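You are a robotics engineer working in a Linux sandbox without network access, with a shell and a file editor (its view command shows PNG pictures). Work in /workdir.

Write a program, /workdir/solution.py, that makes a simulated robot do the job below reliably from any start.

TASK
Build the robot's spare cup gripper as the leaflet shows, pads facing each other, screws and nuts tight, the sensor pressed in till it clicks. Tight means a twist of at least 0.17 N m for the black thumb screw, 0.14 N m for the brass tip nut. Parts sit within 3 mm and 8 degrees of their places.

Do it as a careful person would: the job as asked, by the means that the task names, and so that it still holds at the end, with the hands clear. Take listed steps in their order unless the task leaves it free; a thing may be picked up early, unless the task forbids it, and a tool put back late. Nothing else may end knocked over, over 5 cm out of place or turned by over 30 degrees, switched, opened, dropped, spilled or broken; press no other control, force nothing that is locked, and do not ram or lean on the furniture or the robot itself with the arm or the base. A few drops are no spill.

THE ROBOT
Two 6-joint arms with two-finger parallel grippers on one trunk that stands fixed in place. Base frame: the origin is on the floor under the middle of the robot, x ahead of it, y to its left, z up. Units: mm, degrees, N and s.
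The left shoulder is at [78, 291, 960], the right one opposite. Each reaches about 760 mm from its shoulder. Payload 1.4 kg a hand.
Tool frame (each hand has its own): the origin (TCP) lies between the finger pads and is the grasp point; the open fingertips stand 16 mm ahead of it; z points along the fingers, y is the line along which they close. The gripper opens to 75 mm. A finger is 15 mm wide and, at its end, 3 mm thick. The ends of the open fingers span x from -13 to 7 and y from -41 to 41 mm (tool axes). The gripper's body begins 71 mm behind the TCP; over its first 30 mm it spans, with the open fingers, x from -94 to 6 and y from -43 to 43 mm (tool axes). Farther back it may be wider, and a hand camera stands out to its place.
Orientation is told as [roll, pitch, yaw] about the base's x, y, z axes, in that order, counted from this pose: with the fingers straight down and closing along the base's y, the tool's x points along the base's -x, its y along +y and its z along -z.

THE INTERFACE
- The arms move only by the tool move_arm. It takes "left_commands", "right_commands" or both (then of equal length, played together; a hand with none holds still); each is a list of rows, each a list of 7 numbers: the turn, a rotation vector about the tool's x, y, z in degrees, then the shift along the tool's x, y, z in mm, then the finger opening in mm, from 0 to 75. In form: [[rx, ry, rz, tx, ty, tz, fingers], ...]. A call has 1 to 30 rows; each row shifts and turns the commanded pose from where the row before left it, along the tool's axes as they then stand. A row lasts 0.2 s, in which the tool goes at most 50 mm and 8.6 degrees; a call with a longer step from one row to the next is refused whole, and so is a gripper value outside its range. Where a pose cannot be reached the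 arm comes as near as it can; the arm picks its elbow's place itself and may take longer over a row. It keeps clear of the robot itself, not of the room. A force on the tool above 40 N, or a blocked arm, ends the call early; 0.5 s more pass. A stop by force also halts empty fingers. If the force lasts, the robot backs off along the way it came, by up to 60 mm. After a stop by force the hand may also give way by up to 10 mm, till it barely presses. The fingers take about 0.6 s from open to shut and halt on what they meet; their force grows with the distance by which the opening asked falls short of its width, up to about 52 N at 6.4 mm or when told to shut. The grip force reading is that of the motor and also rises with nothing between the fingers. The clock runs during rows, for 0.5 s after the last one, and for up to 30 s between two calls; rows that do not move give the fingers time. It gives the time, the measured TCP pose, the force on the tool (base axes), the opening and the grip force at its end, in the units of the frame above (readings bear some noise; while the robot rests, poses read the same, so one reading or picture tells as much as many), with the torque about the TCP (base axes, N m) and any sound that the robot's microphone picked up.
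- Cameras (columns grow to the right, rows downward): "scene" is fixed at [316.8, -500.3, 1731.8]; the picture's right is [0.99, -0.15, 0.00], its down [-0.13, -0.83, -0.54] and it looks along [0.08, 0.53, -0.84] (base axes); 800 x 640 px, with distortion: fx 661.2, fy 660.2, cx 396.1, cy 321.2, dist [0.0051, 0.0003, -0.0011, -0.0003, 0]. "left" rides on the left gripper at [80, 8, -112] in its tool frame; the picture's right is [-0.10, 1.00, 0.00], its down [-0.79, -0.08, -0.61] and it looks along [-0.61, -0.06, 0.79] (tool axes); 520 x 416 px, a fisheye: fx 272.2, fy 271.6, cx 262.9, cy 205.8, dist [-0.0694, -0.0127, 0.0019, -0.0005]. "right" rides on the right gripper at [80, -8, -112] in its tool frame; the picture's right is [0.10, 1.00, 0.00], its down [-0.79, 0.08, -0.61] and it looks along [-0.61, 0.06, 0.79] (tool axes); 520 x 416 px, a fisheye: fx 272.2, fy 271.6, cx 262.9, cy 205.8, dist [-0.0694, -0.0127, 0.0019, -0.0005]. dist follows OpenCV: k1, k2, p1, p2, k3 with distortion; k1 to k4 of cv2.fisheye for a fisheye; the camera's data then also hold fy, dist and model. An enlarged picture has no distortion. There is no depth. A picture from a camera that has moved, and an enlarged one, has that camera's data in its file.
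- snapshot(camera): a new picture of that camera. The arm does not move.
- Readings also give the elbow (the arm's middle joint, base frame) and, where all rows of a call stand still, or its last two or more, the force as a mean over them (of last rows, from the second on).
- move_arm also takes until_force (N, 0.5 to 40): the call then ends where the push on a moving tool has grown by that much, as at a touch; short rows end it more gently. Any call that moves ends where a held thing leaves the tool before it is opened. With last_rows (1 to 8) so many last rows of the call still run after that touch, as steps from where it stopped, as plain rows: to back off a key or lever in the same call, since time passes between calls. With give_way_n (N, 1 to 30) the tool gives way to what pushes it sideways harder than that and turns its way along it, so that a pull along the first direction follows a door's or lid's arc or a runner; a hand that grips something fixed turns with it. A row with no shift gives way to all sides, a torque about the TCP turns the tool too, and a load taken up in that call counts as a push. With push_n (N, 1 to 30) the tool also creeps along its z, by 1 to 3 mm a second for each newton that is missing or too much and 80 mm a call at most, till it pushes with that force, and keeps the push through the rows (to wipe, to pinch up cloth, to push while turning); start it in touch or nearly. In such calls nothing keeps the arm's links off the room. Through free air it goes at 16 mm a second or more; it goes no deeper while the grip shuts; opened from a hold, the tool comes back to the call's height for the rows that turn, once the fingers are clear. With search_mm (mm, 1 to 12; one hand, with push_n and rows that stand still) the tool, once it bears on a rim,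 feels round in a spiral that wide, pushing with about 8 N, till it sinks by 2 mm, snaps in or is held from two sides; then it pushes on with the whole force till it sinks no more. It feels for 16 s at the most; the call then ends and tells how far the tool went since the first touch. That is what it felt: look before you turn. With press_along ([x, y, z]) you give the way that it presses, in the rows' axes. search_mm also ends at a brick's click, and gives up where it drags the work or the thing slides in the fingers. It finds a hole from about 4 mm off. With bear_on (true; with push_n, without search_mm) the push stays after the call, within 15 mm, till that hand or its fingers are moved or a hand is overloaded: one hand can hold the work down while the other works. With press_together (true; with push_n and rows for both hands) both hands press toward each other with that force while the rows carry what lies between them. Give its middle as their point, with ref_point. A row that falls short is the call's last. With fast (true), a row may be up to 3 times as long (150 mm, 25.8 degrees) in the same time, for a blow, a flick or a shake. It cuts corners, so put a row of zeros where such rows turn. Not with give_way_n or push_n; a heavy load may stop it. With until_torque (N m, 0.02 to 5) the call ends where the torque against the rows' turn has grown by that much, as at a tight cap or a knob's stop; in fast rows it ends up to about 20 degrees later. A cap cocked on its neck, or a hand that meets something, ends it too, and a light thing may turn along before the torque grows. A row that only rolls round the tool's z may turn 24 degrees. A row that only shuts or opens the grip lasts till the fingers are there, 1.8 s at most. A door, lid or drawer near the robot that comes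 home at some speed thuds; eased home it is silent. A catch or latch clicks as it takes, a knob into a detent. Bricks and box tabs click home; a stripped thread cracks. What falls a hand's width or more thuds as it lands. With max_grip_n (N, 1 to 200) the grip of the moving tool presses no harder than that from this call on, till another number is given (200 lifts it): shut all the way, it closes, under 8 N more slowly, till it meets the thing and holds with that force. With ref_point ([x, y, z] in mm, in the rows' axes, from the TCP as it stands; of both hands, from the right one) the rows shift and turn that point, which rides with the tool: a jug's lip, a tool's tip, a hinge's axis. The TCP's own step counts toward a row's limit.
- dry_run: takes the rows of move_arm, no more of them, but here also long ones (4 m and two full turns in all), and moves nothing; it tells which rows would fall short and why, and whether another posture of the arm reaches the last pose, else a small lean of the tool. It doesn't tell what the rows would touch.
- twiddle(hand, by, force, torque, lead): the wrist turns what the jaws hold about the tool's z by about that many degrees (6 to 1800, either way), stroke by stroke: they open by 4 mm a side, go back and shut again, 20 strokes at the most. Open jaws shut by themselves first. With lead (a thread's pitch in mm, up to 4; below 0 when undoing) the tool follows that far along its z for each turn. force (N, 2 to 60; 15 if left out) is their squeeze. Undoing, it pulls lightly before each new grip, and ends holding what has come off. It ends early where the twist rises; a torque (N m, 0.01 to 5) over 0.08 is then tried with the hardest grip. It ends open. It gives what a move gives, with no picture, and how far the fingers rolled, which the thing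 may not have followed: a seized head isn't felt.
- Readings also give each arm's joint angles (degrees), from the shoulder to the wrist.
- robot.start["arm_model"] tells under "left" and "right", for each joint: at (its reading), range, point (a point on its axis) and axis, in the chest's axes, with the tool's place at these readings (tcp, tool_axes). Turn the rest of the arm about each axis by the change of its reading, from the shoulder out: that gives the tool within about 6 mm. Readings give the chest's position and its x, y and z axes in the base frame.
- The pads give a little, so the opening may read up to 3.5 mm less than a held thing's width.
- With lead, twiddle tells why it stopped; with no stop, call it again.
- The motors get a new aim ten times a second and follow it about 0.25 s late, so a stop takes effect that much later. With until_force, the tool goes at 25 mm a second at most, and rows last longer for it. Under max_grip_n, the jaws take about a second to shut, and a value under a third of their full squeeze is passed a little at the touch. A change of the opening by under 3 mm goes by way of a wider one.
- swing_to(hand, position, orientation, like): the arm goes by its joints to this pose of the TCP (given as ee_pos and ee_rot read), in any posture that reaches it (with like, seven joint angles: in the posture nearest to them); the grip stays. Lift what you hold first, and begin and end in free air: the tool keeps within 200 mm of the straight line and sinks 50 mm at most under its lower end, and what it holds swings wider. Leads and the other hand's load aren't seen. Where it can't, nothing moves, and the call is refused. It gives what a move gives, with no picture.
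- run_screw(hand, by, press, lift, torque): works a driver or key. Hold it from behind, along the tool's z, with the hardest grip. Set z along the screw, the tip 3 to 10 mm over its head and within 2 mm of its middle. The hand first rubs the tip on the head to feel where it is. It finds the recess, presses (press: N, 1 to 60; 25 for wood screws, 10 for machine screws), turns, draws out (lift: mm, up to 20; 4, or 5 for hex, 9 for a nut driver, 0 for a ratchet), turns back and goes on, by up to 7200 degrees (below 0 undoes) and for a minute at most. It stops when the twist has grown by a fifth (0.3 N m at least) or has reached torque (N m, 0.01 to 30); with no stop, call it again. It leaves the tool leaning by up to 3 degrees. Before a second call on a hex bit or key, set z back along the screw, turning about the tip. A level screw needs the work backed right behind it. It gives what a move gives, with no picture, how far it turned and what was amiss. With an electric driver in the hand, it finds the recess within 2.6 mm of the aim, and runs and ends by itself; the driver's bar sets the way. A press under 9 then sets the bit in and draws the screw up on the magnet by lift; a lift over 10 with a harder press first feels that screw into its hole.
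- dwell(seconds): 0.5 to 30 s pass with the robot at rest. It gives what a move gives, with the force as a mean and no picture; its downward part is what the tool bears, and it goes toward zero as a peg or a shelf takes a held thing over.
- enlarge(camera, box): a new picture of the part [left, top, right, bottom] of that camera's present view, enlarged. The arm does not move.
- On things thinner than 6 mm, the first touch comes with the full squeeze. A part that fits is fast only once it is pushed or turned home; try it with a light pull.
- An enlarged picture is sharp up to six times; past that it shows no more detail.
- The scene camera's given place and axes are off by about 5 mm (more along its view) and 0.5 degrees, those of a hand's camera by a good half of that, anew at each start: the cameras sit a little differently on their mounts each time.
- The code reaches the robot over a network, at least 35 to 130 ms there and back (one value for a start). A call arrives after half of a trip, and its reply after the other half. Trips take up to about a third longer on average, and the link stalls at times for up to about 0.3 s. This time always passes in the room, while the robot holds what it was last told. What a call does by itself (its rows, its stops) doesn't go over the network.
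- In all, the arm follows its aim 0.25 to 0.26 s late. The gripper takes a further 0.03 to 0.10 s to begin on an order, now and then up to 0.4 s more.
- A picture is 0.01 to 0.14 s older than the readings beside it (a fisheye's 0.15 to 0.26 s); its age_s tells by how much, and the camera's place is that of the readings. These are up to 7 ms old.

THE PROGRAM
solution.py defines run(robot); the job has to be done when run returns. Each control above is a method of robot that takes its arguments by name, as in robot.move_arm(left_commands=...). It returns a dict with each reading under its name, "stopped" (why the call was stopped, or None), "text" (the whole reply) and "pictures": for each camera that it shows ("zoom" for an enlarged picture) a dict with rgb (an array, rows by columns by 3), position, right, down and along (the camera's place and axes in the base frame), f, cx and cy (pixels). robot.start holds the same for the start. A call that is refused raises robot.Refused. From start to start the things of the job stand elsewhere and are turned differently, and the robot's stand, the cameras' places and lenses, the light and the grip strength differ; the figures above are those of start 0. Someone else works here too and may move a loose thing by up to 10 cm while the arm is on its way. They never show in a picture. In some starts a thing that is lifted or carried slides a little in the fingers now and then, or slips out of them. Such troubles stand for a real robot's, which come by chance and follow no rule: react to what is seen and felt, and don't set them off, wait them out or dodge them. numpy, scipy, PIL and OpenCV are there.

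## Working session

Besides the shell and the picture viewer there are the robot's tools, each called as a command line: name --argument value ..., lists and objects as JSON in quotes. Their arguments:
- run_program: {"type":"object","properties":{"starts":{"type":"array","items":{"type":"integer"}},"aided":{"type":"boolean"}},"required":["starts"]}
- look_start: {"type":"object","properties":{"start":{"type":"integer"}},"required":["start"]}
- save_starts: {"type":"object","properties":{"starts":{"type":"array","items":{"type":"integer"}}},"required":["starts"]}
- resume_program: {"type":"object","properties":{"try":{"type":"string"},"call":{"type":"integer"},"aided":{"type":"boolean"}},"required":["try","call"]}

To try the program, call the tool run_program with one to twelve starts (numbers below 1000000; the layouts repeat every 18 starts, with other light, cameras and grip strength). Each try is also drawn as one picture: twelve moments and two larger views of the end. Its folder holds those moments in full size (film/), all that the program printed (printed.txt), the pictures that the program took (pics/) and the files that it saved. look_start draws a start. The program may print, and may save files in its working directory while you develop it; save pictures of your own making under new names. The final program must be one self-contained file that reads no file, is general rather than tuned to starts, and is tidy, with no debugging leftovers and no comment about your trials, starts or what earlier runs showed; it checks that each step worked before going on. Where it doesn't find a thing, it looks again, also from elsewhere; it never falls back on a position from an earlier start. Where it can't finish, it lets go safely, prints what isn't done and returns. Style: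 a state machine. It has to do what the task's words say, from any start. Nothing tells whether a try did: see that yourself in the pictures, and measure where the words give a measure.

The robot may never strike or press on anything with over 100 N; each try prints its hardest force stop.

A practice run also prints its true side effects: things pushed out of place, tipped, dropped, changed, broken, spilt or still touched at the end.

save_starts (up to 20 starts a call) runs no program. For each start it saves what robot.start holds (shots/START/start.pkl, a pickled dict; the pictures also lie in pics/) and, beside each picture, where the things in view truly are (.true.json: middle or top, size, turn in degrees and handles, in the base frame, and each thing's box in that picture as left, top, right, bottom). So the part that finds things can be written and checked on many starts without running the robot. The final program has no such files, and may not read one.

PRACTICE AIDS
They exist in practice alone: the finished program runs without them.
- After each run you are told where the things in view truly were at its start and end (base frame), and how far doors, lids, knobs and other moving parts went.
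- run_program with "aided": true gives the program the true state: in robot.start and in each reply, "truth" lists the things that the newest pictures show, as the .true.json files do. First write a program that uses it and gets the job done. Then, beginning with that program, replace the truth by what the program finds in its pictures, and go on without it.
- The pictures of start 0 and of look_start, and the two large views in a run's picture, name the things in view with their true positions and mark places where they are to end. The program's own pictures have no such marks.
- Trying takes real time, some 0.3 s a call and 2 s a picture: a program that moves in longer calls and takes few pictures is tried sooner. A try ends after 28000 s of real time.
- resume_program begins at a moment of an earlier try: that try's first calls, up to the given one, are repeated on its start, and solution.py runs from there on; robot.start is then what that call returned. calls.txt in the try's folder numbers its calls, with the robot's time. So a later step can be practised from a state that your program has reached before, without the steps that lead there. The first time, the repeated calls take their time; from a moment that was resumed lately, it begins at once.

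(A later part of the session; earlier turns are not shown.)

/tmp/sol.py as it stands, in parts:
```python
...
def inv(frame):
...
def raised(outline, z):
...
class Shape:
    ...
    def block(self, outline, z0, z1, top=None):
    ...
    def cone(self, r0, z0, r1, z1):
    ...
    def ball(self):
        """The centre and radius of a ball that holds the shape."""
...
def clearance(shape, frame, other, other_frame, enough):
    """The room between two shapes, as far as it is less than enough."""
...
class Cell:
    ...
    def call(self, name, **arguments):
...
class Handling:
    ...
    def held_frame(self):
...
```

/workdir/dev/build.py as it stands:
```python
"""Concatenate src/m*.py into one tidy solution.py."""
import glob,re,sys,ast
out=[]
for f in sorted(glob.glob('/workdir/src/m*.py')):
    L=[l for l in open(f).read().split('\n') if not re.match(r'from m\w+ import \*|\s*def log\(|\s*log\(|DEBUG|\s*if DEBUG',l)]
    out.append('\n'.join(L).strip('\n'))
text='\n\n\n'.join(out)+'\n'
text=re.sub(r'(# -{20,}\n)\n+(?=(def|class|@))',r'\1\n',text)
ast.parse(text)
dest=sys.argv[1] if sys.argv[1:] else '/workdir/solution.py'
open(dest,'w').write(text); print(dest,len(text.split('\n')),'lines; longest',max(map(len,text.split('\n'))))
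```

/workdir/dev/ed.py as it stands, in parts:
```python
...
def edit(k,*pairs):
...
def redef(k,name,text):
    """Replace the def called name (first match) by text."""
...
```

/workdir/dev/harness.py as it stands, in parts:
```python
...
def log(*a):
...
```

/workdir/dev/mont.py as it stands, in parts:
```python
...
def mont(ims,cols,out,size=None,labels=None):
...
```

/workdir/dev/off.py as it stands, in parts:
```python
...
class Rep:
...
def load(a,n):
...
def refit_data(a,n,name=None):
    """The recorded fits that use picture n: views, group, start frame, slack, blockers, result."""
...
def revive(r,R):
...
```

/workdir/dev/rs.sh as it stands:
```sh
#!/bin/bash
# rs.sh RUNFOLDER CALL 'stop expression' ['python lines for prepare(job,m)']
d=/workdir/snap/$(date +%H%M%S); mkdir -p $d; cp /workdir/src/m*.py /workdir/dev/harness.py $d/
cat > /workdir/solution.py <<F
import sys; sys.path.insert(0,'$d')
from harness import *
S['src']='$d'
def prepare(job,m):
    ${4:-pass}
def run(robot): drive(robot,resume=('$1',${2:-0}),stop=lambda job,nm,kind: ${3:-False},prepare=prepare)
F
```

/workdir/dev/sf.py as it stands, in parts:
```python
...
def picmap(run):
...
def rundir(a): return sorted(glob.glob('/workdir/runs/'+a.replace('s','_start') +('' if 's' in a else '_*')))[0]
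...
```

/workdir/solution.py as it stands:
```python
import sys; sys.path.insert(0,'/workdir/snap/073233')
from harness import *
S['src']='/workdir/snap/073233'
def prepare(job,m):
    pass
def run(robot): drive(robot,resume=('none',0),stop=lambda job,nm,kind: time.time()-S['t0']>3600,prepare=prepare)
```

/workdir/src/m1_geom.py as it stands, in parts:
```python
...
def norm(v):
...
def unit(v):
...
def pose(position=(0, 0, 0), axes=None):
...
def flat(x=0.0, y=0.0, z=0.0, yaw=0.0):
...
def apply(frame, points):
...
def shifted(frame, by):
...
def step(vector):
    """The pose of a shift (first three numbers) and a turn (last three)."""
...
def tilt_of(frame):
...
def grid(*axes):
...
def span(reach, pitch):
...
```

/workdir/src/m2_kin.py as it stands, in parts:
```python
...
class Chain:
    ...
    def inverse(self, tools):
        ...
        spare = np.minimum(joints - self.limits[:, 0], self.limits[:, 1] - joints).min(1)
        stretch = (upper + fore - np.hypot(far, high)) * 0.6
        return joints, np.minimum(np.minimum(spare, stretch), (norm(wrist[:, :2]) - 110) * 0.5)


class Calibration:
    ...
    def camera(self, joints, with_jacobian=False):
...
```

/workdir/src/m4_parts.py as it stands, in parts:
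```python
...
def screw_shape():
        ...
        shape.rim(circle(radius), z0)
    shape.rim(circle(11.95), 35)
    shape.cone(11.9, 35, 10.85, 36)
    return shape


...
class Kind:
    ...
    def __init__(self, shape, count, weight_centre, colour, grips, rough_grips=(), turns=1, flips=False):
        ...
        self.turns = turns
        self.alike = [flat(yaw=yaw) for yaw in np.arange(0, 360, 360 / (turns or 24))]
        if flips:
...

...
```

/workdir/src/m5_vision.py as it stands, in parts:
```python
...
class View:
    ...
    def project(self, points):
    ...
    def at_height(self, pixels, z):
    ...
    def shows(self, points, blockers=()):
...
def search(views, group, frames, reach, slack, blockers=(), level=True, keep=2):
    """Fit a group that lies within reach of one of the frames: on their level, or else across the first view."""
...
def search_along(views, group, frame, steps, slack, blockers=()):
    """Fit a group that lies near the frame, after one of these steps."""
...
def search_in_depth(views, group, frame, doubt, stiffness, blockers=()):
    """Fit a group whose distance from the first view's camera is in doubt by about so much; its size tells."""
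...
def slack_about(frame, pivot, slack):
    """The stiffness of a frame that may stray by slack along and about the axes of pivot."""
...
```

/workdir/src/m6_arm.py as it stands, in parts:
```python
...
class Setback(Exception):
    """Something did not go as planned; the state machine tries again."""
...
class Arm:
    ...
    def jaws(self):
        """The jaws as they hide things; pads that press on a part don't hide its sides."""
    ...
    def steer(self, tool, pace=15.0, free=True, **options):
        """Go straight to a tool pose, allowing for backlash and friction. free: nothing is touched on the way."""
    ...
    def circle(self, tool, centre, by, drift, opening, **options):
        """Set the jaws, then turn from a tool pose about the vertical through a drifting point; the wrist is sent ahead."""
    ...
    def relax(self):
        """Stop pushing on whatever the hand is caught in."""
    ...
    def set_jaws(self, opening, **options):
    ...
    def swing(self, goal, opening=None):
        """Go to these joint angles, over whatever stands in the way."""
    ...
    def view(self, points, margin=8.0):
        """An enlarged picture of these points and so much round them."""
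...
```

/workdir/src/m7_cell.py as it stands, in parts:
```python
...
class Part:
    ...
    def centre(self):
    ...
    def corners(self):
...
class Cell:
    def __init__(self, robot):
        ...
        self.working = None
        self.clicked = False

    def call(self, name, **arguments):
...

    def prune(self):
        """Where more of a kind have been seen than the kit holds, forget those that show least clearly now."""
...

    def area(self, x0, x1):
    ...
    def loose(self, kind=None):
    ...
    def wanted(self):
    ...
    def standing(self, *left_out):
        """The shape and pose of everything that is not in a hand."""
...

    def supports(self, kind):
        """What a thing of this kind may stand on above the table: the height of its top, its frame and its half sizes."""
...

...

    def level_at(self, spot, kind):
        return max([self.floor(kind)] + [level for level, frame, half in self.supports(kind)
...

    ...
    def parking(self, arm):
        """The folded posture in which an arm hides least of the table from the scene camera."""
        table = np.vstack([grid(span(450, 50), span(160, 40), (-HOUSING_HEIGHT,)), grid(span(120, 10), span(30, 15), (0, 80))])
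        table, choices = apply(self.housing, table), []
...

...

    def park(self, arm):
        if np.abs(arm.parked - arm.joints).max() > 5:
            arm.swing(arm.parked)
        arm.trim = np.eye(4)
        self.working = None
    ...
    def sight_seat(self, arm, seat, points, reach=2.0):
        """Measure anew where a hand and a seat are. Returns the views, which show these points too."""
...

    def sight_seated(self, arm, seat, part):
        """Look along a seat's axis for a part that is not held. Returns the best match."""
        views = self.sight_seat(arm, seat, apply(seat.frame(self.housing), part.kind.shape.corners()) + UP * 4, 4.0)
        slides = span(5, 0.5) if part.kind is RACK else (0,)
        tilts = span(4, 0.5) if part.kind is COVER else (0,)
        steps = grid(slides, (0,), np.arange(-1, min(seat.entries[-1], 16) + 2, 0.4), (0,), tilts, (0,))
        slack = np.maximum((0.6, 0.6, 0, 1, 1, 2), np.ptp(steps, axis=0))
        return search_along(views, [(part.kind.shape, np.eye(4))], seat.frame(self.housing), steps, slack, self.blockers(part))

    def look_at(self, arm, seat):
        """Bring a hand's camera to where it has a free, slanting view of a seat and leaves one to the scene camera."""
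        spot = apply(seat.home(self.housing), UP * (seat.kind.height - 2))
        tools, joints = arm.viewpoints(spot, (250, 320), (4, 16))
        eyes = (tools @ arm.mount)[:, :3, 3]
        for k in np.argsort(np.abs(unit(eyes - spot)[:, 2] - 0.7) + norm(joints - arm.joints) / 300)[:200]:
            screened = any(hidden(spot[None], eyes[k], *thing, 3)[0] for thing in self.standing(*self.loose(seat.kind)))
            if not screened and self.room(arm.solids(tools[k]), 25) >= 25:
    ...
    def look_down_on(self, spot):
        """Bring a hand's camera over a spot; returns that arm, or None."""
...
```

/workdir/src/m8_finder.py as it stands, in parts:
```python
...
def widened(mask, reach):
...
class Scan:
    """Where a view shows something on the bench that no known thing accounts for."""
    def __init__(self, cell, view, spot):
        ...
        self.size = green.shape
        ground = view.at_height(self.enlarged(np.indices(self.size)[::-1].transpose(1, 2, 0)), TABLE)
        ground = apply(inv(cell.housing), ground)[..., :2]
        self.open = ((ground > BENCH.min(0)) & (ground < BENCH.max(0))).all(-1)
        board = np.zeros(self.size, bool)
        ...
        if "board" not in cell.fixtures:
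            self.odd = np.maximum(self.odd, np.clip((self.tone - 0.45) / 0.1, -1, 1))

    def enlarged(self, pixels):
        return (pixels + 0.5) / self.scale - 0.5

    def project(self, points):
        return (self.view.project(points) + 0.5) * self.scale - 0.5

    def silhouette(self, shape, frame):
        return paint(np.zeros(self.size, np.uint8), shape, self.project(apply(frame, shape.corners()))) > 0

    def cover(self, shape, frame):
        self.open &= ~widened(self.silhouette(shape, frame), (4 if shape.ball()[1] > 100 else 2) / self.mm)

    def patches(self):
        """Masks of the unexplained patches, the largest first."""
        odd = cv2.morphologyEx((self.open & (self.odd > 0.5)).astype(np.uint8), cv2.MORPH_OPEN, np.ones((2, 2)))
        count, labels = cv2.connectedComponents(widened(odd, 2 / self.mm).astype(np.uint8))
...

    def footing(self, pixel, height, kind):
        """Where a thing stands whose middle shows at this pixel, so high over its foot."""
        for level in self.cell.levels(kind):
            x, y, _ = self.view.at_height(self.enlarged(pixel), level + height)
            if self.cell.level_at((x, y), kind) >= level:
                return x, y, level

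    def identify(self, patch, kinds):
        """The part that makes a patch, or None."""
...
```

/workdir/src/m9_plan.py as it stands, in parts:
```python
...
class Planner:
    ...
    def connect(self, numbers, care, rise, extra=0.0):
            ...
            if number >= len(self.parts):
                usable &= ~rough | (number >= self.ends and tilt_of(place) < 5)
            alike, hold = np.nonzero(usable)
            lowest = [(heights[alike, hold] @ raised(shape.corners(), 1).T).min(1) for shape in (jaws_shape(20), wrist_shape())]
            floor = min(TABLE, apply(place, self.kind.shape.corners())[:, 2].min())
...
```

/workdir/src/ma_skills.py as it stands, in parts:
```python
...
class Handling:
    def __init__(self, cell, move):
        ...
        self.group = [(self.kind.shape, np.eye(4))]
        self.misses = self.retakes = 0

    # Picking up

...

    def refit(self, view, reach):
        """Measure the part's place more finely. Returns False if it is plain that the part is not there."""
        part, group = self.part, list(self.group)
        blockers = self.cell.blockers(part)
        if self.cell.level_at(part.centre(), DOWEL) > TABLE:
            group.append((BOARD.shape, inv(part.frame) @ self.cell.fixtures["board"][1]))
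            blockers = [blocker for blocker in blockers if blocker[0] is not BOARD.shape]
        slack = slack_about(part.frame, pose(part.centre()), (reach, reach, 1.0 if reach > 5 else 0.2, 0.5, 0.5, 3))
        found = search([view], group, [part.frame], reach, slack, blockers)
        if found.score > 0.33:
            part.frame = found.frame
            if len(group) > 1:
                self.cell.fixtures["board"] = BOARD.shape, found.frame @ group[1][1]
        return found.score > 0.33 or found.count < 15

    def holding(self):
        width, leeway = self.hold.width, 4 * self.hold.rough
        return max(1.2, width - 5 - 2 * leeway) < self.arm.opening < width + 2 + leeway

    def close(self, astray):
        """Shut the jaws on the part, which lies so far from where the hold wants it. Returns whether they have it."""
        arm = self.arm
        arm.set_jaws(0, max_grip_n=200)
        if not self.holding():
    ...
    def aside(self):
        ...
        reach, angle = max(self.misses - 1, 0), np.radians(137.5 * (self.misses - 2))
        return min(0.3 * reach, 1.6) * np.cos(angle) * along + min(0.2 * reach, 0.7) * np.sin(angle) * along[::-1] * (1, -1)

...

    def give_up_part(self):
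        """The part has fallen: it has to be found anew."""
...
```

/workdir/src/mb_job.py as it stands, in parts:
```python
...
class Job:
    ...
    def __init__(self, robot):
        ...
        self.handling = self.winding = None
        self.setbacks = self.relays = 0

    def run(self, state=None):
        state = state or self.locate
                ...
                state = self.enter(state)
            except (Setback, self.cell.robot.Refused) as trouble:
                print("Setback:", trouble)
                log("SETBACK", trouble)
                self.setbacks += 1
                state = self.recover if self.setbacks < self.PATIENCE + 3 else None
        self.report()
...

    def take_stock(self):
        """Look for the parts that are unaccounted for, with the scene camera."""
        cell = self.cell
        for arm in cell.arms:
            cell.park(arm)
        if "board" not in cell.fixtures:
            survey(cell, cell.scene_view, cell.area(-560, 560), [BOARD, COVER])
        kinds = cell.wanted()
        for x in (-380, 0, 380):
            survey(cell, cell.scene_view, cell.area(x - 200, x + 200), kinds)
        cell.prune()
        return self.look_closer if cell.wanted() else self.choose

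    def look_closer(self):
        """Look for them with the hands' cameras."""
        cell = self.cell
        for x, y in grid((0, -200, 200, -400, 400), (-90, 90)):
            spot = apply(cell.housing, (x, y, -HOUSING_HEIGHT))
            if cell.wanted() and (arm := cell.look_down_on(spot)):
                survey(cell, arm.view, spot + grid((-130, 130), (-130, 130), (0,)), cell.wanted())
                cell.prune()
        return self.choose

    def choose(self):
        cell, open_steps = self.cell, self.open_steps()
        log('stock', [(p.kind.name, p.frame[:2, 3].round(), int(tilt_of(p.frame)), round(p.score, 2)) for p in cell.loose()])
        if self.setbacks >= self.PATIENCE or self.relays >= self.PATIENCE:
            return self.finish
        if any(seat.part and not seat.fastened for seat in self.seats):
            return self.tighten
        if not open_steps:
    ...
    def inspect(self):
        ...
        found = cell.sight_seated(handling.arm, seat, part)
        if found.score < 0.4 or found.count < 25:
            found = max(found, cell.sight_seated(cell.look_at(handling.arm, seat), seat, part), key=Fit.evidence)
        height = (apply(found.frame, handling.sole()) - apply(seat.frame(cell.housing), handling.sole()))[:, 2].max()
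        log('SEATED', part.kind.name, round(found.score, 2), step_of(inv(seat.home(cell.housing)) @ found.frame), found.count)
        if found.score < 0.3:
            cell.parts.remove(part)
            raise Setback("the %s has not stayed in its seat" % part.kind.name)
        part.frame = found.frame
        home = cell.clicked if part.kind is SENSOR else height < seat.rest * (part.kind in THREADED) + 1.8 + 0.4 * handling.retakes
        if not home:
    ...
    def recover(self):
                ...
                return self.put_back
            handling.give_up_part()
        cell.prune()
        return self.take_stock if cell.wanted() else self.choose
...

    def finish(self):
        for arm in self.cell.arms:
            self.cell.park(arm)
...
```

```bash
cd /workdir; ls runs/038_start149 | grep -v ck_ ; ls runs/038_start149/film; cat dev/sf.py; cat dev/summ.py; cat dev/hk.sh; cat dev/lg.sh
```

```text
calls.txt
film
film.png
fits.pkl
log.txt
pics
printed.txt
q.txt
solution.py
00_0s.png
01_47s.png
02_100s.png
03_175s.png
04_271s.png
05_427s.png
06_696s.png
07_860s.png
08_1064s.png
09_1310s.png
10_1617s.png
11_1912s.png
"""show fits: sf.py RUN cols size n1 n2 ... (call numbers, or a:b ranges); prefix r = raw"""
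import sys,pickle,glob,cv2,numpy as np
from mont import mont
def fits(run):
    out=[]
    try:
        with open(run+'/fits.pkl','rb') as f:
            while True: out.append(pickle.load(f))
    except (EOFError,FileNotFoundError,pickle.UnpicklingError): pass
    return out
def picmap(run):
    calls=[l.split() for l in open(run+'/calls.txt')]
    ns=[int(c[0]) for c in calls if c[3] in('enlarge','snapshot')]
    fs=[f for f in sorted(glob.glob(run+'/pics/*.png'),key=lambda f:int(f.split('/')[-1].split('_')[0])) if not f.split('/')[-1].startswith('000_')]
    return dict(zip(ns[len(ns)-len(fs):],fs))
def rundir(a): return sorted(glob.glob('/workdir/runs/'+a.replace('s','_start') +('' if 's' in a else '_*')))[0]
if __name__=='__main__':
    run=rundir(sys.argv[1]); pm=picmap(run); F=fits(run); ims=[]; labs=[]
    for a in sys.argv[4:]:
        raw=a[0]=='r'; a=a.lstrip('r')
        ns=[n for n in pm if int(a.split(':')[0])<=n<=int(a.split(':')[-1])]
        for n in ns:
            im=cv2.imread(pm[n]); lab=str(n); last={}
            for r in F:
                for v in r['views']:
                    if v['n']==n: last[r['name']]=(r,v)
            for k,(r,v) in enumerate(last.values()):
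                lab+=' %s %.2f'%(r['name'],r['score'])
                if not raw:
                    for p in v['px']: cv2.circle(im,(int(p[0]*16),int(p[1]*16)),14,[(0,255,0),(255,0,255),(0,255,255),(255,255,0)][k%4],-1,cv2.LINE_AA,4)
            ims.append(np.ascontiguousarray(im[::-1,::-1]) if im.shape[0]==im.shape[1] else im); labs.append(lab)
    mont(ims,int(sys.argv[2]),'/workdir/view/m.png',int(sys.argv[3]),labs)
"""summ.py 032 [starts]: one compact story per run."""
import sys,glob,re
for d in sorted(glob.glob('/workdir/runs/%s_*'%sys.argv[1])):
    if sys.argv[2:] and d.split('start')[1] not in sys.argv[2:]: continue
    out=[]; dips=0; winds=0; last=''; cen=0
    for l in open(d+'/log.txt'):
        w=l.split()
        if 'Error' in l: out.append('ERROR '+l.strip()[:90])
        if len(w)<3 or not w[0].isdigit(): continue
        last=w[0]+'@'+w[1]
        if w[2] in('PLAN','SETBACK','SEATED','STROKES','PRINT'):
            if dips: out.append('+%d'%dips)
            if winds: out.append('w%d'%winds)
            if cen>3: out.append('c%d'%cen)
            dips=winds=cen=0
        if w[2]=='PLAN':
            mm=re.match(r'.*PLAN (.*) (left|right) cost (\S+) lean \[(.*), (.*)\] (\w+)',l)
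            out.append('| %s %s%s %s%s'%(w[0],{'seat':'','relay':'*','rough':'**'}.get(mm[6],mm[6]+' '),mm[1].split()[-1],mm[2][0],mm[4]+('' if abs(int(mm[4])-int(mm[5]))<3 else '/'+mm[5])))
        if w[2]=='DIP': dips=int(w[3])
        if w[2]=='WIND': winds+=1
        if w[2]=='centre': cen+=1
        if w[2]=='STATE' and w[3]=='retake': out.append('RETAKE@'+w[0])
        if w[2]=='SETBACK': out.append('!!%s %s!!'%(w[0],re.sub(r'stopped in row.*?\):','',' '.join(w[3:]).replace('the ',''))[:60]))
        if w[2]=='NOTE': out.append('(%s)'%(' '.join(w[3:]).replace('rack astray ','')[:70]))
        if w[2]=='PRINT' and w[3]!='Setback:': out.append(' '.join(w[3:])[:40].upper())
        if w[2]=='SEATED':
            mm=re.match(r'.*SEATED .*? ([\d.]+) \[(.*)\]',l); v=[float(x) for x in mm[2].split()]
            if w[4] in('screw','nut'): v[2]-=6.8
            if float(mm[1])<0.42 or max(map(abs,v[:3]))>1.8: out.append('?%s%s'%(mm[1],[round(x,1) for x in v[:3]]))
        if 'heard' in l and 'snap' not in l: out.append('<%s %s>'%(w[0],l.split('heard')[1].split()[1]))
        if re.search('force on the|blocked|out of reach',l) and w[2]!='SETBACK' and w[2]!='PRINT': out.append('<%s %s>'%(w[0],re.search('force on the|blocked|out of reach',l)[0].split()[0]))
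    print('==',d.split('start')[1],'L%d'%(int(d.split('start')[1])%18),last,' '.join(out))
#!/bin/bash
# hk.sh RUNFOLDER CALL hookfile  (hookfile defines hook(job,m))
d=/workdir/snap/$(date +%H%M%S); mkdir -p $d; cp /workdir/src/m*.py /workdir/dev/harness.py $d/
(echo "import sys; sys.path.insert(0,'$d')
from harness import *
S['src']='$d'"; cat $3; echo "def run(robot): drive(robot,resume=('$1',$2),hook=hook)") > /workdir/solution.py
#!/bin/bash
# lg.sh 012s0 from to [grep pattern]
d=$(ls -d /workdir/runs/${1/s/_start})
awk -v a=$2 -v b=$3 '$1>=a && $1<=b' $d/log.txt | grep -E "${4:-.}" | sed -E 's/ T \[[^]]*\]//; s/ +/ /g; s/\[ /[/g; s/ \]/]/g; s/ [0-9.]+s$//; s/'"'"'//g; s/^ ?([0-9]+) [0-9.]+ /\1 /' | cut -c1-${W:-170}
```

```bash
cd /workdir; python dev/d_slip.py 0 | grep -v "circle\|relax"; cd dev; python - <<'E'
from sf import *
pm=picmap(rundir('038s149'))
print([ (n,f.split('/')[-1]) for n,f in pm.items() if 860<n<900][:30])
E
W=160 ./lg.sh 038s149 868 890
```

```text
028_start104 822 996.4 grasp 1 after 5.8 s  27 swing<travel [471.7 422.6 952.9] row 14
029_start104 869 1046.4 grasp 2 after 2.5 s  the sensor  
030_start104 1062 1227.8 grasp 6 after 5.7 s insert 23 swing<travel [271.7 388.9 952.6] row 13
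032_start128 459 417.5 grasp 5 after 5.1 s insert dowel 14 swing<travel [ 434.5 -238.6  871.7] row 11
032_start138 146 151.1 grasp 3 after 7.9 s relay jaw rack the jaw  
032_start138 1507 1583.5 grasp 20 after 4.6 s insert tip plate 19 swing<travel [423.7 -25.  952.4] row 8
038_start145 244 302.2 grasp 6 after 6.8 s offer cover 19 swing<travel [476.5 197.8 924.7] row 18
038_start156 551 835.8 grasp 10 after 2.6 s pick sensor the sensor  
038_start159 167 227.1 grasp 5 after 6.3 s offer jaw rack 30 swing<travel [561.8 327.4 999. ] row 14
038_start160 392 539.1 grasp 10 after 5.5 s offer thumb screw 18 swing<travel [534.6 -66.8 978.4] row 10
[(862, '922_zoom.png'), (863, '923_zoom.png'), (865, '925_zoom.png'), (866, '926_zoom.png'), (868, '928_zoom.png'), (869, '929_zoom.png'), (871, '931_zoom.png'), (872, '932_zoom.png'), (877, '937_zoom.png'), (878, '938_zoom.png'), (879, '939_zoom.png'), (880, '940_zoom.png'), (881, '941_zoom.png'), (883, '943_zoom.png'), (884, '944_zoom.png'), (885, '945_zoom.png'), (886, '946_zoom.png'), (888, '948_zoom.png'), (890, '950_zoom.png'), (891, '951_zoom.png'), (894, '955_zoom.png'), (896, '957_zoom.png'), (899, '960_zoom.png')]
869 fit housing sight_work<sight_seat [(r, 868)] score 0.75 n 103 d [-0.7 0.41 0.63 0.14 -0.01 0.09]
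869 fit jaw rack search_along<sight_tower [(r, 868), (s, 869)] score 0.88 n 111 d [-0.05 -1.65 0.29 -0.53 0.04 -0.28]
869 fit jaw rack search_along<sight_tower [(r, 868), (s, 869)] score 0.88 n 111 d [-0.06 -0.24 0.29 -0.53 0.04 -0.27]
869 fit finger sight_tower<sight_seat [(r, 868), (s, 869)] score 0.87 n 114 d [0.01 0.03 -0.02 -0.02 0.03 -0.2]
869 fit pad sight_held<sight [(r, 868), (s, 869)] score 0.77 n 41 d [0.02 0.21 -0.08 -0.21 -0.07 0.14]
869 grasp change [0. -0.04 0.13 -0.03 0.2 -0.15]
869 centre -1.544307711455749
870 r 4 centre_rack<push_home [482.9 64.1 843.5] F [-4.4 -4.3 1.5] op 30.9 51.0 
872 fit housing sight_work<sight_seat [(r, 871)] score 0.79 n 103 d [0.27 0.28 0.18 0.05 0.05 0.02]
872 fit jaw rack search_along<sight_tower [(r, 871), (s, 872)] score 0.89 n 112 d [0.06 -1.99 0.31 -0.45 0.04 -0.07]
872 fit jaw rack search_along<sight_tower [(r, 871), (s, 872)] score 0.89 n 112 d [0.06 -0.6 0.31 -0.44 0.04 -0.08]
872 fit finger sight_tower<sight_seat [(r, 871), (s, 872)] score 0.87 n 116 d [0.01 0.02 -0.03 -0.02 -0.01 -0.05]
872 fit pad sight_held<sight [(r, 871), (s, 872)] score 0.81 n 41 d [0.03 0.13 0.11 -0.2 0.19 -0.19]
872 grasp change [-0.06 0.07 -0.07 -0.03 0.2 0.27]
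872 centre 0.6143034479043141
873 r 3 relax<centre_rack [482.9 64.3 844.2] F [1.4 -0.7 1.6] op 30.9 50.7 
873 STATE let_go pad real 1377 cpu 125
874 r 2 set_jaws<release [482.2 63.7 843.2] F [1.7 0.6 -0.2] op 38.0 0.1 
875 r 3 settle<release [482.7 62.9 845.7] F [1. 0.8 -1.2] op 38.0 0.2 
876 r 12 release<let_go [484. 60.6 901.2] F [2. 2.2 -1.1] op 38.0 0.0 
876 STATE inspect pad real 1380 cpu 125
878 fit housing sight_work<sight_seat [(r, 877)] score 0.77 n 301 d [0.71 -0.11 -0.1 -0.17 -0.09 -0.1]
878 fit jaw rack search_along<sight_tower [(r, 877), (s, 878)] score 0.81 n 201 d [0.11 -1.22 0.73 -0.08 -0.05 0.08]
878 fit finger sight_tower<sight_seat [(r, 877), (s, 878)] score 0.86 n 158 d [-0.01 -0.08 0.17 0.06 0.04 -0.03]
878 fit pad search_along<sight_seated [(r, 877), (s, 878)] score 0.80 n 71 d [0.46 0.46 -0.43 -0.49 0.06 0.18]
878 SEATED pad 0.8 [1.63 -0.89 0.21 -0.04 0.49 -0.24] 71
878 STATE choose real 1383 cpu 125
878 stock [(tip plate, array([428., -26.]), 0, np.float64(0.74)), (tip plate, array([327., 13.]), 0, np.float64(0.81)), (tip nut, array([380., -383.]), 0, np.fl
878 PRINT Setback: no pad is in sight
878 SETBACK no pad is in sight
878 STATE recover pad real 1383 cpu 125
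879 fit tip plate fit_resting<prune [(s, 879)] score 0.00 n 0 d [-6. -6. 0. 0. 0. 0.]
880 fit tip plate fit_resting<prune [(s, 880)] score 0.97 n 11 d [-0.05 -0.27 -0. 0. 0. -0.16]
881 fit tip plate fit_resting<prune [(s, 881)] score 0.00 n 0 d [-6. -6. 0. 0. 0. 0.]
881 STATE take_stock real 1386 cpu 125
882 r 26 swing<park [154.3 -462.2 989.6] F [0.9 -1.1 0.6] op 38.0 0.2 
886 STATE look_closer pad real 1394 cpu 126
887 l 27 swing<travel [482.8 69.1 951.5] F [-3.4 2.2 0.] op 74.8 0.1 
889 l 19 swing<travel [379.9 93. 947.3] F [-1.8 0.2 -0.8] op 74.8 0.0 
```

View /workdir/runs/038_start149/film/07_860s.png

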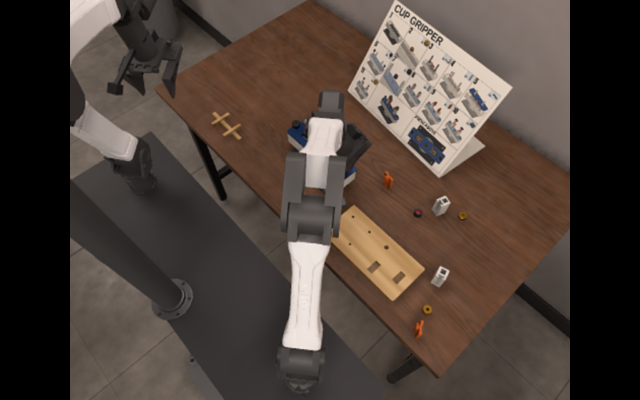

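```bash
cd /workdir/dev; python sf.py 038s149 3 520 r884 r890 r894 r4:6
```

```text
(no output)
```

View /workdir/view/m.png

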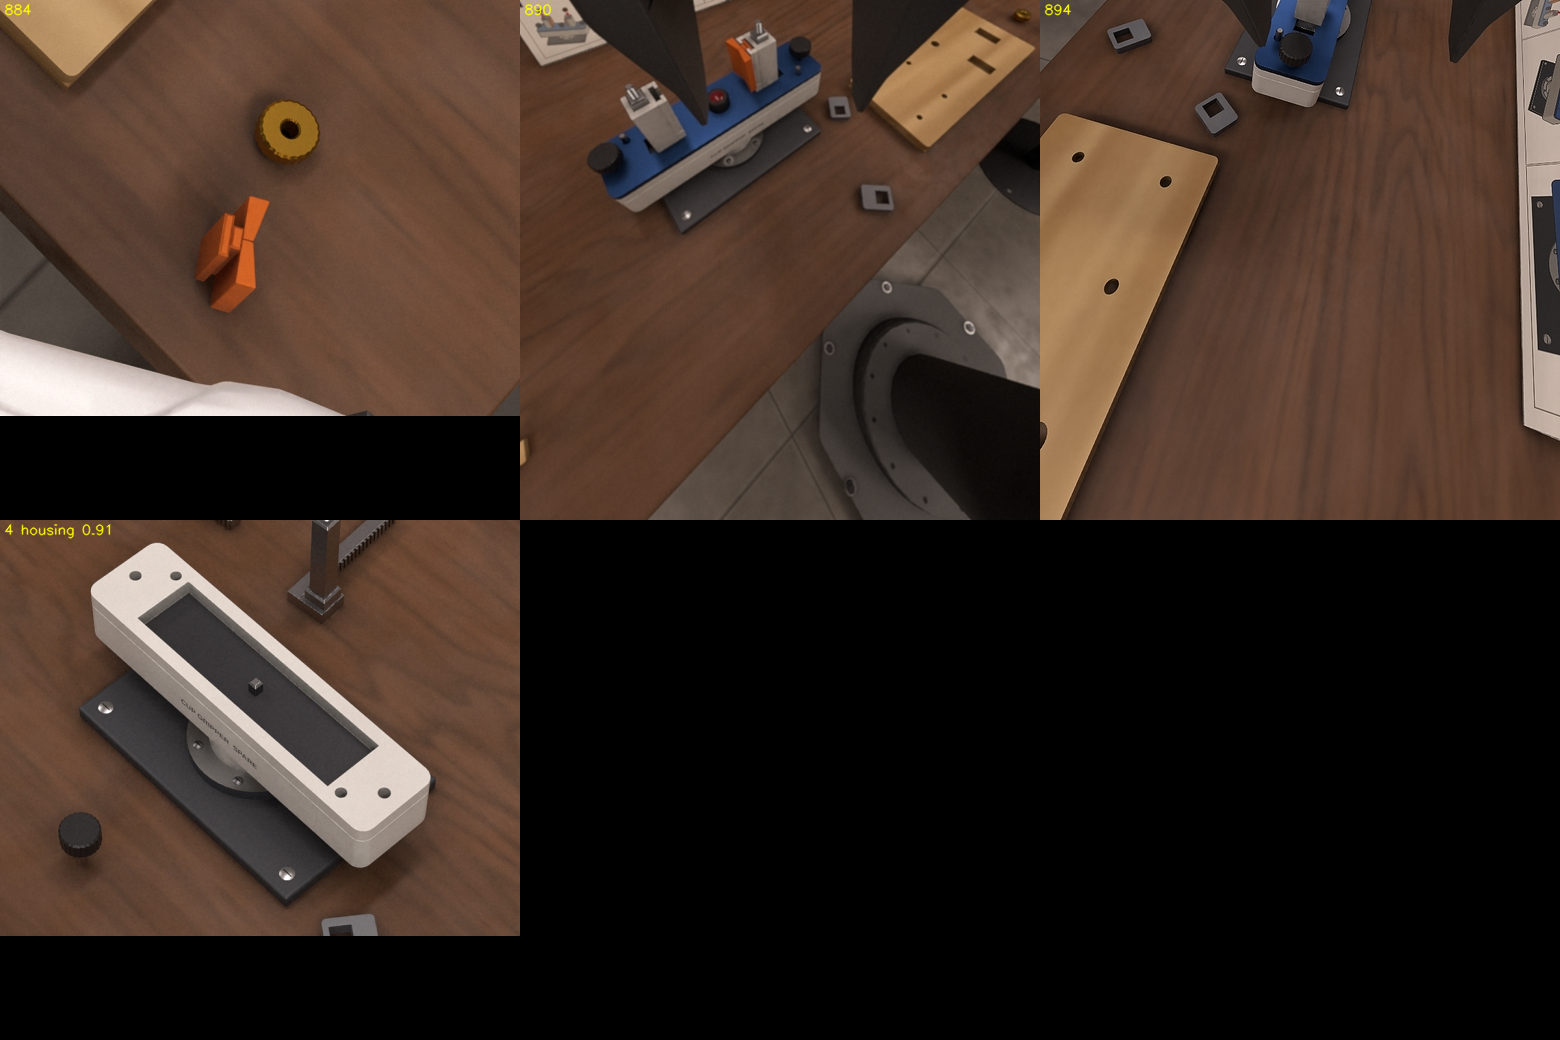

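```bash
cd /workdir/dev; cat > d_dep3.py <<'E'
from off import *
import re,time
res={}
for s in sys.argv[1:]:
    run=rundir('038s'+s); R=Rep(run); dips={}; last=None
    for l in open(run+'/log.txt'):
        w=l.split()
        if len(w)>3 and w[2]=='DIP': last=(int(w[0]),np.array([float(x) for x in re.search(r'\[(.*?)\]',l)[1].split()]))
        if len(w)>3 and w[2]=='STATE' and w[3]=='let_go' and last: dips[last[0]]=last[1]; last=None
    done=set()
    for r in fits(run)[::-1]:
        n=max(v['n'] for v in r['views'])
        if not r['who'].startswith('sight_held') or n not in dips or n in done: continue
        done.add(n); r=revive(r,R); fr=r['frame']; goal=fr@m.inv(m.step(dips[n])); sh=r['group'][0][0]
        foot=np.array([0,0,sh.corners()[:,2].max()*(fr[2,2]<0)])
        al=m.unit((m.apply(fr,sh.ball()[0])-r['views'][0].camera[:3,3])[:2])
        e=[(m.apply(fr,foot)-m.apply(goal,foot))[:2]@al]
        for doubt in (1.0,2.0):
            f=m.search_in_depth(r['views'],r['group'],fr,doubt,r['slack'],r['blockers'])
            e.append((m.apply(f.frame,foot)-m.apply(goal,foot))[:2]@al)
        res.setdefault(r['name'],[]).append(e)
for k,v in res.items():
    v=np.array(v); print('%-12s'%k,len(v),'rms',np.sqrt((v**2).mean(0)).round(2),'mean',v.mean(0).round(2),'max',np.abs(v).max(0).round(1))
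E
export OMP_NUM_THREADS=1; (python d_dep3.py 144 147 151 153 > /tmp/a.txt &  python d_dep3.py 154 156 158 159 > /tmp/b.txt; wait); cat /tmp/a.txt; echo; cat /tmp/b.txt
```

```text
tip nut      9 rms [0.92 0.87 1.74] mean [-0.12  0.07  0.16] max [2.5 1.8 4.1]
tip plate    8 rms [1.04 1.01 0.38] mean [0.33 0.32 0.06] max [2.8 2.7 0.6]
pad          8 rms [0.4  0.59 0.63] mean [0.31 0.46 0.48] max [0.7 1.2 1.4]
finger       8 rms [0.76 0.76 0.77] mean [0.14 0.14 0.14] max [1.4 1.4 1.4]
sensor       4 rms [0.59 0.64 1.34] mean [0.14 0.15 0.66] max [1.  1.1 2.6]
thumb screw  8 rms [0.57 0.56 0.55] mean [ 0.18  0.04 -0.01] max [1.3 1.  1. ]
cover        4 rms [0.42 0.43 0.42] mean [0.33 0.34 0.33] max [0.5 0.6 0.5]
dowel        8 rms [0.72 1.09 1.73] mean [0.47 0.58 0.62] max [1.4 2.5 3.6]
jaw rack     8 rms [0.45 0.52 0.53] mean [0.12 0.23 0.23] max [0.9 0.9 0.9]
pinion       4 rms [1.28 1.43 1.43] mean [1.12 1.21 1.22] max [1.9 2.3 2.4]

tip nut      8 rms [1.35 1.15 0.85] mean [-0.45  0.02  0.39] max [3.7 2.8 1.4]
tip plate    8 rms [0.33 0.5  0.6 ] mean [0.03 0.19 0.22] max [0.6 1.1 1.5]
pad          8 rms [0.62 0.74 0.79] mean [0.14 0.22 0.3 ] max [0.8 1.2 1.2]
finger       8 rms [0.5  0.51 0.51] mean [-0.28 -0.28 -0.28] max [0.9 0.9 0.9]
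sensor       4 rms [0.88 0.47 0.36] mean [0.3  0.05 0.04] max [1.7 0.7 0.5]
thumb screw  8 rms [0.66 0.49 0.42] mean [0.42 0.24 0.2 ] max [1.5 1.3 1. ]
cover        4 rms [0.89 0.9  0.9 ] mean [-0.75 -0.75 -0.75] max [1.2 1.2 1.2]
dowel        8 rms [0.55 0.46 0.91] mean [ 0.32 -0.03 -0.57] max [1.  0.7 1.9]
jaw rack     8 rms [0.38 0.43 0.4 ] mean [0.05 0.1  0.08] max [0.5 0.7 0.5]
pinion       4 rms [0.52 0.7  0.89] mean [0.08 0.28 0.48] max [0.8 0.8 1.2]
```

```bash
cd /workdir/dev; cat > e1.py <<'E'
from ed import *
edit('m4','''    shape.rim(circle(11.95), 35)
    shape.cone(11.9, 35, 10.85, 36)
''','''    shape.rim(circle(11.95), 35)
    shape.block(circle(11.9, count=20), 35, 36, circle(10.85, count=20))
''',"360 / (turns or 24)","360 / (turns or 72)")
edit('m2',"stretch = (upper + fore - np.hypot(far, high)) * 0.6","stretch = (upper + fore - np.hypot(far, high)) * 0.6 + 2")
edit('m9','''                usable &= ~rough | (number >= self.ends and tilt_of(place) < 5)
''','''                usable &= ~rough | (number >= self.ends and tilt_of(place) < 5)
                usable[np.arange(len(usable)) % (3 if self.kind.round else 1) > 0] = False
''')
redef('ma','refit','''
    def refit(self, view, reach):
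        """Measure the part's place more finely, and from its size the hand's height over it. False: it is plainly not there."""
        cell, part, group = self.cell, self.part, list(self.group)
        blockers, board = cell.blockers(part), cell.fixtures.get("board")
        if board and clearance(self.kind.shape, part.frame, *board, 3) < 2:
            group.append((BOARD.shape, inv(part.frame) @ board[1]))
            blockers = [blocker for blocker in blockers if blocker[0] is not BOARD.shape]
        slack = slack_about(part.frame, pose(part.centre()), (reach, reach, 0.5, 0.5, 0.5, 3))
        found = search([view], group, [part.frame], reach, slack, blockers)
        if found.score < 0.33:
            return found.count < 15
        level, part.frame = part.centre()[2], found.frame
        doubt = min(reach, 7.5) / 3 / max(unit(view.camera[:3, 3] - part.centre())[2], 0.4)
        slack = slack_about(part.frame, pose(part.centre()), (3, 3, 3, 0.5, 0.5, 3))
        part.frame = search_in_depth([view], group, part.frame, doubt, slack, blockers).frame
        lift = UP * (level - part.centre()[2])
        log('LIFT', round(lift[2], 1))
        part.frame, self.arm.trim = shifted(part.frame, lift), shifted(self.arm.trim, lift)
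        if len(group) > 1:
            cell.fixtures["board"] = BOARD.shape, part.frame @ group[1][1]
        return True
''')
edit('ma',"min(0.3 * reach, 1.6) * np.cos","min(0.35 * reach, 3.0) * np.cos",
'''        if found.score > 0.33:
            log('grasp change',''','''        if found.score > 0.33 and self.misses in (3, 7):
            found = search_in_depth(views, self.group, found.frame, 1.5, slack, blockers)
        if found.score > 0.33:
            log('grasp change',''')
redef('m7','supports','''
    def ledges(self):
        """The faces of the work that a fallen part may lie on: a frame on each, and its half sizes."""
        covered = any(part.seat and part.kind is COVER for part in self.parts)
        faces = ([(6, (114, 28))] if covered else [(-9.75, (78, 19.5)), (0, (114, 28))]) + [(-61, (89, 59))]
        return [(self.housing @ flat(z=z), half) for z, half in faces] * self.littered

    def supports(self, kind):
        """All faces that a thing of this kind may stand on, in the order in which they hide one another."""
        sizes = {"board": (16, (125, 60))} if kind is not COVER else {"board": (16, (125, 60)), "cradle": (0, (40, 30))}
        faces = [(self.fixtures[name][1] @ flat(z=top), half) for name, (top, half) in sizes.items() if name in self.fixtures]
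        floor = TABLE + (12 if kind is COVER and "cradle" not in self.fixtures else 0)
        return self.ledges() + faces + [(flat(z=floor), np.inf)]
''')
redef('m7','floor',''); redef('m7','levels',''); redef('m7','level_at','')
edit('m7',"        self.clicked = False\n","        self.clicked = self.littered = False\n",
"grid(span(450, 50), span(160, 40)","grid(span(550, 50), span(160, 40)",
'''    def park(self, arm):
        if np.abs(arm.parked - arm.joints).max() > 5:
            arm.swing(arm.parked)
''','''    def park(self, arm, aside=0.0):
        joints = np.r_[np.clip(arm.parked[0] + aside, -120, 0), arm.parked[1:]]
        if np.abs(joints - arm.joints).max() > 5:
            arm.swing(joints)
''')
redef('m7','sight_seated','''
    def sight_seated(self, arm, seat, part):
        """Look along a seat's axis for a part that is not held. Returns the best match."""
        views = self.sight_seat(arm, seat, apply(seat.frame(self.housing), part.kind.shape.corners()) + UP * 4, 4.0)
        slides = span(5, 0.5) if part.kind is RACK else (0,)
        tilts = span(4, 0.5) if part.kind is COVER else (0,)
        steps = grid(slides, (0,), np.arange(-1, min(seat.entries[-1], 16) + 2, 0.4), (0,), tilts, (0,))
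        slack = np.maximum((0.6, 0.6, 0, 1, 1, 2), np.ptp(steps, axis=0))
        return search_along(views, [(part.kind.shape, np.eye(4))], seat.frame(self.housing), steps, slack, self.blockers(part))

    def sight_perched(self, arm, seat, part):
        """Look for a part that has fallen onto the mouth of its seat. Returns the best match."""
        frames = [shifted(seat.frame(self.housing), UP * seat.entries[0]) @ flat(yaw=yaw) for yaw in span(24, 8)]
        views = self.sight_seat(arm, seat, apply(frames[3], part.kind.shape.corners()), 6.0)
        return search(views, [(part.kind.shape, np.eye(4))], frames, 5, (3, 3, 2, 4, 4, 5), self.blockers(part), keep=3)
''')
redef('m8','footing','''
    def footing(self, pixel, height, kind):
        """Where a thing stands whose middle shows at this pixel, so high over its foot."""
        for frame, half in self.cell.supports(kind):
            spot = self.view.at_height(self.enlarged(pixel), frame[2, 3] + height) - UP * height
            if (np.abs(apply(inv(frame), spot)[:2]) < half).all():
                return spot
''')
edit('m8','''        ground = view.at_height(self.enlarged(np.indices(self.size)[::-1].transpose(1, 2, 0)), TABLE)
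        ground = apply(inv(cell.housing), ground)[..., :2]
''','''        self.pixels = self.enlarged(np.indices(self.size)[::-1].transpose(1, 2, 0))
        ground = apply(inv(cell.housing), view.at_height(self.pixels, TABLE))[..., :2]
''','''            self.odd = np.maximum(self.odd, np.clip((self.tone - 0.45) / 0.1, -1, 1))
''','''            self.odd = np.maximum(self.odd, np.clip((self.tone - 0.45) / 0.1, -1, 1))
        for face in filter(np.any, [self.bare_face(*ledge) for ledge in cell.ledges()]):
            unlike = norm((colours[face] - np.median(colours[face], axis=0)) / (0.16, 0.16, 0.42))
            self.odd[face], self.open[face] = np.clip((unlike - 1) / 0.3, -1, 1), True

    def bare_face(self, frame, half):
        """The mask of what shows of a ledge, less its holes and bolts."""
        spots = self.view.at_height(self.pixels, frame[2, 3] + 0.5)
        face = (np.abs(apply(inv(frame), spots)[..., :2]) < half).all(-1)
        face[face] = self.view.shows(spots[face], self.cell.blockers())
        marred = (~face).astype(np.uint8)
        for shape, place in self.cell.standing():
            for path in shape.paths * (shape in (HOUSING, COVER.shape)):
                if np.ptp(path, axis=0).max() < 40 and abs(apply(inv(frame) @ place, path[0])[2]) < 2:
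                    cv2.fillConvexPoly(marred, self.project(apply(place, path)).clip(-1e4, 1e4).round().astype(np.int32), 1)
        return ~widened(marred, 2 / self.mm)
''')
redef('mb','take_stock','''
    def take_stock(self):
        """Look for the parts that are unaccounted for with the scene camera, also behind the parked arms."""
        cell = self.cell
        for aside in (0, -28, 28):
            for arm in cell.arms:
                cell.park(arm, aside)
            if "board" not in cell.fixtures:
                survey(cell, cell.scene_view, cell.area(-560, 560), [BOARD, COVER])
            kinds = cell.wanted()
            for x in (-380, 0, 380):
                survey(cell, cell.scene_view, cell.area(x - 200, x + 200), kinds)
            cell.prune()
            if not cell.wanted():
                break
        for arm in cell.arms:
            cell.park(arm)
        return self.look_closer if cell.wanted() else self.choose
''')
redef('mb','look_closer','''
    def look_closer(self):
        """Look for them with the hands' cameras, from other places each time."""
        cell = self.cell
        self.searches += 1
        spots = grid((0, -200, 200, -400, 400), (-90, 90)) if self.searches % 2 else grid((-100, 100, -300, 300, -480, 480), (-150, 0, 150))
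        for spot in apply(cell.housing, raised(spots, -HOUSING_HEIGHT)):
            if cell.wanted() and (arm := cell.look_down_on(spot)):
                survey(cell, arm.view, spot + grid((-130, 130), (-130, 130), (0,)), cell.wanted())
                cell.prune()
        return self.choose
''')
edit('mb',"        self.setbacks = self.relays = 0\n\n    def run","        self.setbacks = self.relays = self.searches = 0\n\n    def run",
'''            except (Setback, self.cell.robot.Refused) as trouble:
''','''            except Exception as trouble:
                log('' if isinstance(trouble, Setback) else __import__('traceback').format_exc())
''',"if self.setbacks < self.PATIENCE + 3 else None","if self.setbacks < self.PATIENCE + 3 else self.abandon if state != self.abandon else None",
'''        if self.setbacks >= self.PATIENCE or self.relays >= self.PATIENCE:
            return self.finish
''','''        if self.setbacks >= self.PATIENCE or self.relays >= self.PATIENCE:
            return self.finish
        cell.prune()
''',
'''            found = max(found, cell.sight_seated(cell.look_at(handling.arm, seat), seat, part), key=Fit.evidence)
''','''            found = max(found, cell.sight_seated(cell.look_at(handling.arm, seat), seat, part), key=Fit.evidence)
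        if handling.fallen:
            found = max(found, cell.sight_perched(handling.arm, seat, part), key=Fit.evidence)
''',"if found.score < 0.4 or found.count < 25:","if found.score < 0.4 or found.count < 25 or handling.fallen:",
'''        if found.score < 0.3:
            cell.parts.remove(part)
            raise Setback("the %s has not stayed in its seat" % part.kind.name)
        part.frame = found.frame
''','''        if found.score < (0.52 if handling.fallen else 0.3):
            cell.lose(part)
            raise Setback("the %s is not in its seat" % part.kind.name)
        part.frame, handling.fallen = found.frame, False
''','''            handling.give_up_part()
''','''            if handling.note_fall():
                return self.inspect
            cell.lose(handling.part)
''','''    def finish(self):
''','''    def abandon(self):
        """Put down what is held, right where the hand is."""
        if self.handling and (arm := self.handling.arm).held:
            arm.steer(shifted(arm.tool(), UP * (TABLE + 16 - arm.tool()[2, 3])), 4.0, False, until_force=14)
            arm.relax()
            self.handling.release()

    def finish(self):
''')
redef('ma','give_up_part','''
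    def note_fall(self):
        """The part has left the jaws. Returns whether that was over its seat."""
        over_seat = self.seat and norm(self.offset()[:2]) < 15
        self.arm.held, self.fallen = None, True
        self.arm.set_jaws(self.hold.width + Planner.SIDE_ROOM)
        return over_seat
''')
edit('ma',"        self.misses = self.retakes = 0\n","        self.misses = self.retakes = 0\n        self.fallen = False\n")
edit('m7','''    def prune(self):''','''    def lose(self, part):
        self.parts.remove(part)
        self.littered = True

    def prune(self):''')
E
python e1.py; grep -n "level_at\|\.levels\|\.floor(" ../src/*.py *.py | head; cat > t1.py <<'E'
from off import *
import time
job,nm,R=load('038s160',434); print(nm,R.n); c=job.cell; c.littered=False
t=time.time(); mv=m.plan(c,job.open_steps()[0]); print(mv and (mv.arm.side,mv.cost,bool(mv.seat)),time.time()-t,[(p.kind.name,m.apply(m.inv(c.housing),p.centre()).round()) for p in c.loose(m.SCREW)])
E
OMP_NUM_THREADS=1 python t1.py; W=200 ./lg.sh 038s160 388 440 "PLAN|SETBACK|STATE|heard"
```

```text
e1.py:55:redef('m7','floor',''); redef('m7','levels',''); redef('m7','level_at','')
tighten 434
('left', np.float64(11.768393445145147), True) 1.0022335052490234 [('thumb screw', array([157., -51., -52.]))]
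391 STATE offer thumb screw real 759 cpu 88
392 r 18 swing<travel [534.6 -66.8 978.4] F [-3.8 -0.4 -1.1] op 0.0 39.6 heard: thud | stopped in row 10 (right hand): the held thing left the tool; the commanded pose is now the measured one
392 SETBACK the right arm was stopped on its way: stopped in row 10 (right hand): the held thing left the tool; the commanded pose is now the measured one
392 STATE recover thumb screw real 762 cpu 88
396 STATE take_stock real 765 cpu 88
403 STATE choose real 775 cpu 90
403 PLAN thumb screw right cost 3.7 lean [40, 40] seat
403 STATE pick thumb screw real 775 cpu 90
414 STATE offer thumb screw real 786 cpu 91
426 STATE push_home thumb screw real 803 cpu 92
429 STATE let_go thumb screw real 808 cpu 92
432 STATE inspect thumb screw real 811 cpu 92
434 STATE choose real 813 cpu 92
434 STATE tighten thumb screw real 813 cpu 92
```

```bash
cd /workdir/dev; cat >> harness.py <<'E'

def droppy(job,m,p,kinds,window=(2,8)):
    """Dev only: let go of the held part on the way, to exercise the recovery."""
    rng=np.random.default_rng(int(abs(job.cell.eye[0,3])*1000)); close=m.Handling.close; call=m.Cell.call; done={}
    def close2(h,astray):
        ok=close(h,astray); S['drop']=None; key=(h.kind.name,sum(bool(s.part) for s in job.seats))
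        if ok and not h.retakes and h.kind.name.split()[-1] in kinds and key not in done and rng.random()<p:
            S['drop']=S['clock']+rng.uniform(*window); done[key]=1
        return ok
    def call2(cell,name,**k):
        h=job.handling; key=h and h.arm.side+'_commands'
        if S.get('drop') and key in k and h.arm.held and 'until_force' not in k:
            i=max(int((S['drop']-S['clock'])/0.2),0); w=min(h.hold.width+8,75)
            if i<len(k[key]) and i<24:
                S['drop']=None; rows=[list(r) for r in k[key][:i+3]]
                for r in rows[i:]: r[6]=w
                k[key]=rows+[[0]*6+[w]]*2+[[0]*7]*2
                r=dict(call(cell,name,**k)); r['stopped']='the held thing left the tool'; h.arm.asked=0.0
                t=call(cell,'snapshot',camera='scene').get('truth',[]); H=m.inv(cell.housing)
                log('NOTE DROP',h.kind.name.split()[-1],m.apply(H,h.held_frame()[:3,3]).round().astype(int))
                log('TRUTH',[x for x in t if h.kind.name.split()[-1] in str(x)])
                return r
        return call(cell,name,**k)
    m.Handling.close=close2; m.Cell.call=call2
E
cd ..; dev/rs.sh none 0 "time.time()-S['t0']>3900" "late='screw sensor finger pad plate nut'; droppy(job,m,0.55,late if int(abs(job.cell.eye[1,3])*10)%2 else 'pinion rack dowel cover '+late)"; cat solution.py; python dev/build.py /tmp/sol.py
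```

```text
import sys; sys.path.insert(0,'/workdir/snap/082938')
from harness import *
S['src']='/workdir/snap/082938'
def prepare(job,m):
    late='screw sensor finger pad plate nut'; droppy(job,m,0.55,late if int(abs(job.cell.eye[1,3])*10)%2 else 'pinion rack dowel cover '+late)
def run(robot): drive(robot,resume=('none',0),stop=lambda job,nm,kind: time.time()-S['t0']>3900,prepare=prepare)
/tmp/sol.py 2708 lines; longest 144
```

```bash
cd /workdir/dev; cat > t2.py <<'E'
from off import *
from mont import mont
import time
ims=[]
def show(sc):
    im=cv2.resize(sc.view.rgb[...,::-1],sc.size[::-1],interpolation=cv2.INTER_AREA).astype(float)
    im[~sc.open]=im[~sc.open]*0.5+(80,0,0); im[sc.open&(sc.odd>.5)]=(0,255,0); return im.astype(np.uint8)
if __name__=='__main__':
  for a,ck,n in (('038s149',881,878),('038s149',881,877),('038s149',20,4),('038s159',167,None),('038s160',434,434),('038s160',434,433)):
    job,nm,R=load(a,ck); c=job.cell; c.littered=True
    for arm in c.arms: arm.held=None
    if n is None: n=max(v['n'] for r in fits(rundir(a)) for v in r['views'] if v['n']<ck and v['cam']=='scene')
    v=[v for r in refit_data(a,n) for v in r['views'] if v.n==n][-1]
    if n==4: v.camera=c.eye
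    t=time.time(); sc=m.Scan(c,v,c.housing[:3,3]); ims.append(show(sc))
    print(a,n,len(sc.patches()),round(time.time()-t,2),[(p.kind.name,round(p.score,2)) for p in sc.parts(m.KINDS,c.area(-150,150))])
  mont(ims,3,'/workdir/view/m.png',450)
E
OMP_NUM_THREADS=1 python t2.py
```

```text
038s149 878 3 0.26 [('dowel', np.float64(0.41)), ('tip plate', np.float64(0.55))]
038s149 877 2 0.35 [('tip plate', np.float64(0.44))]
038s149 4 7 0.36 [('cover', np.float64(0.53)), ('jaw rack', np.float64(0.62)), ('thumb screw', np.float64(0.65)), ('tip plate', np.float64(0.87))]
038s159 139 2 0.31 []
038s160 434 2 0.19 []
038s160 433 3 0.25 []
```

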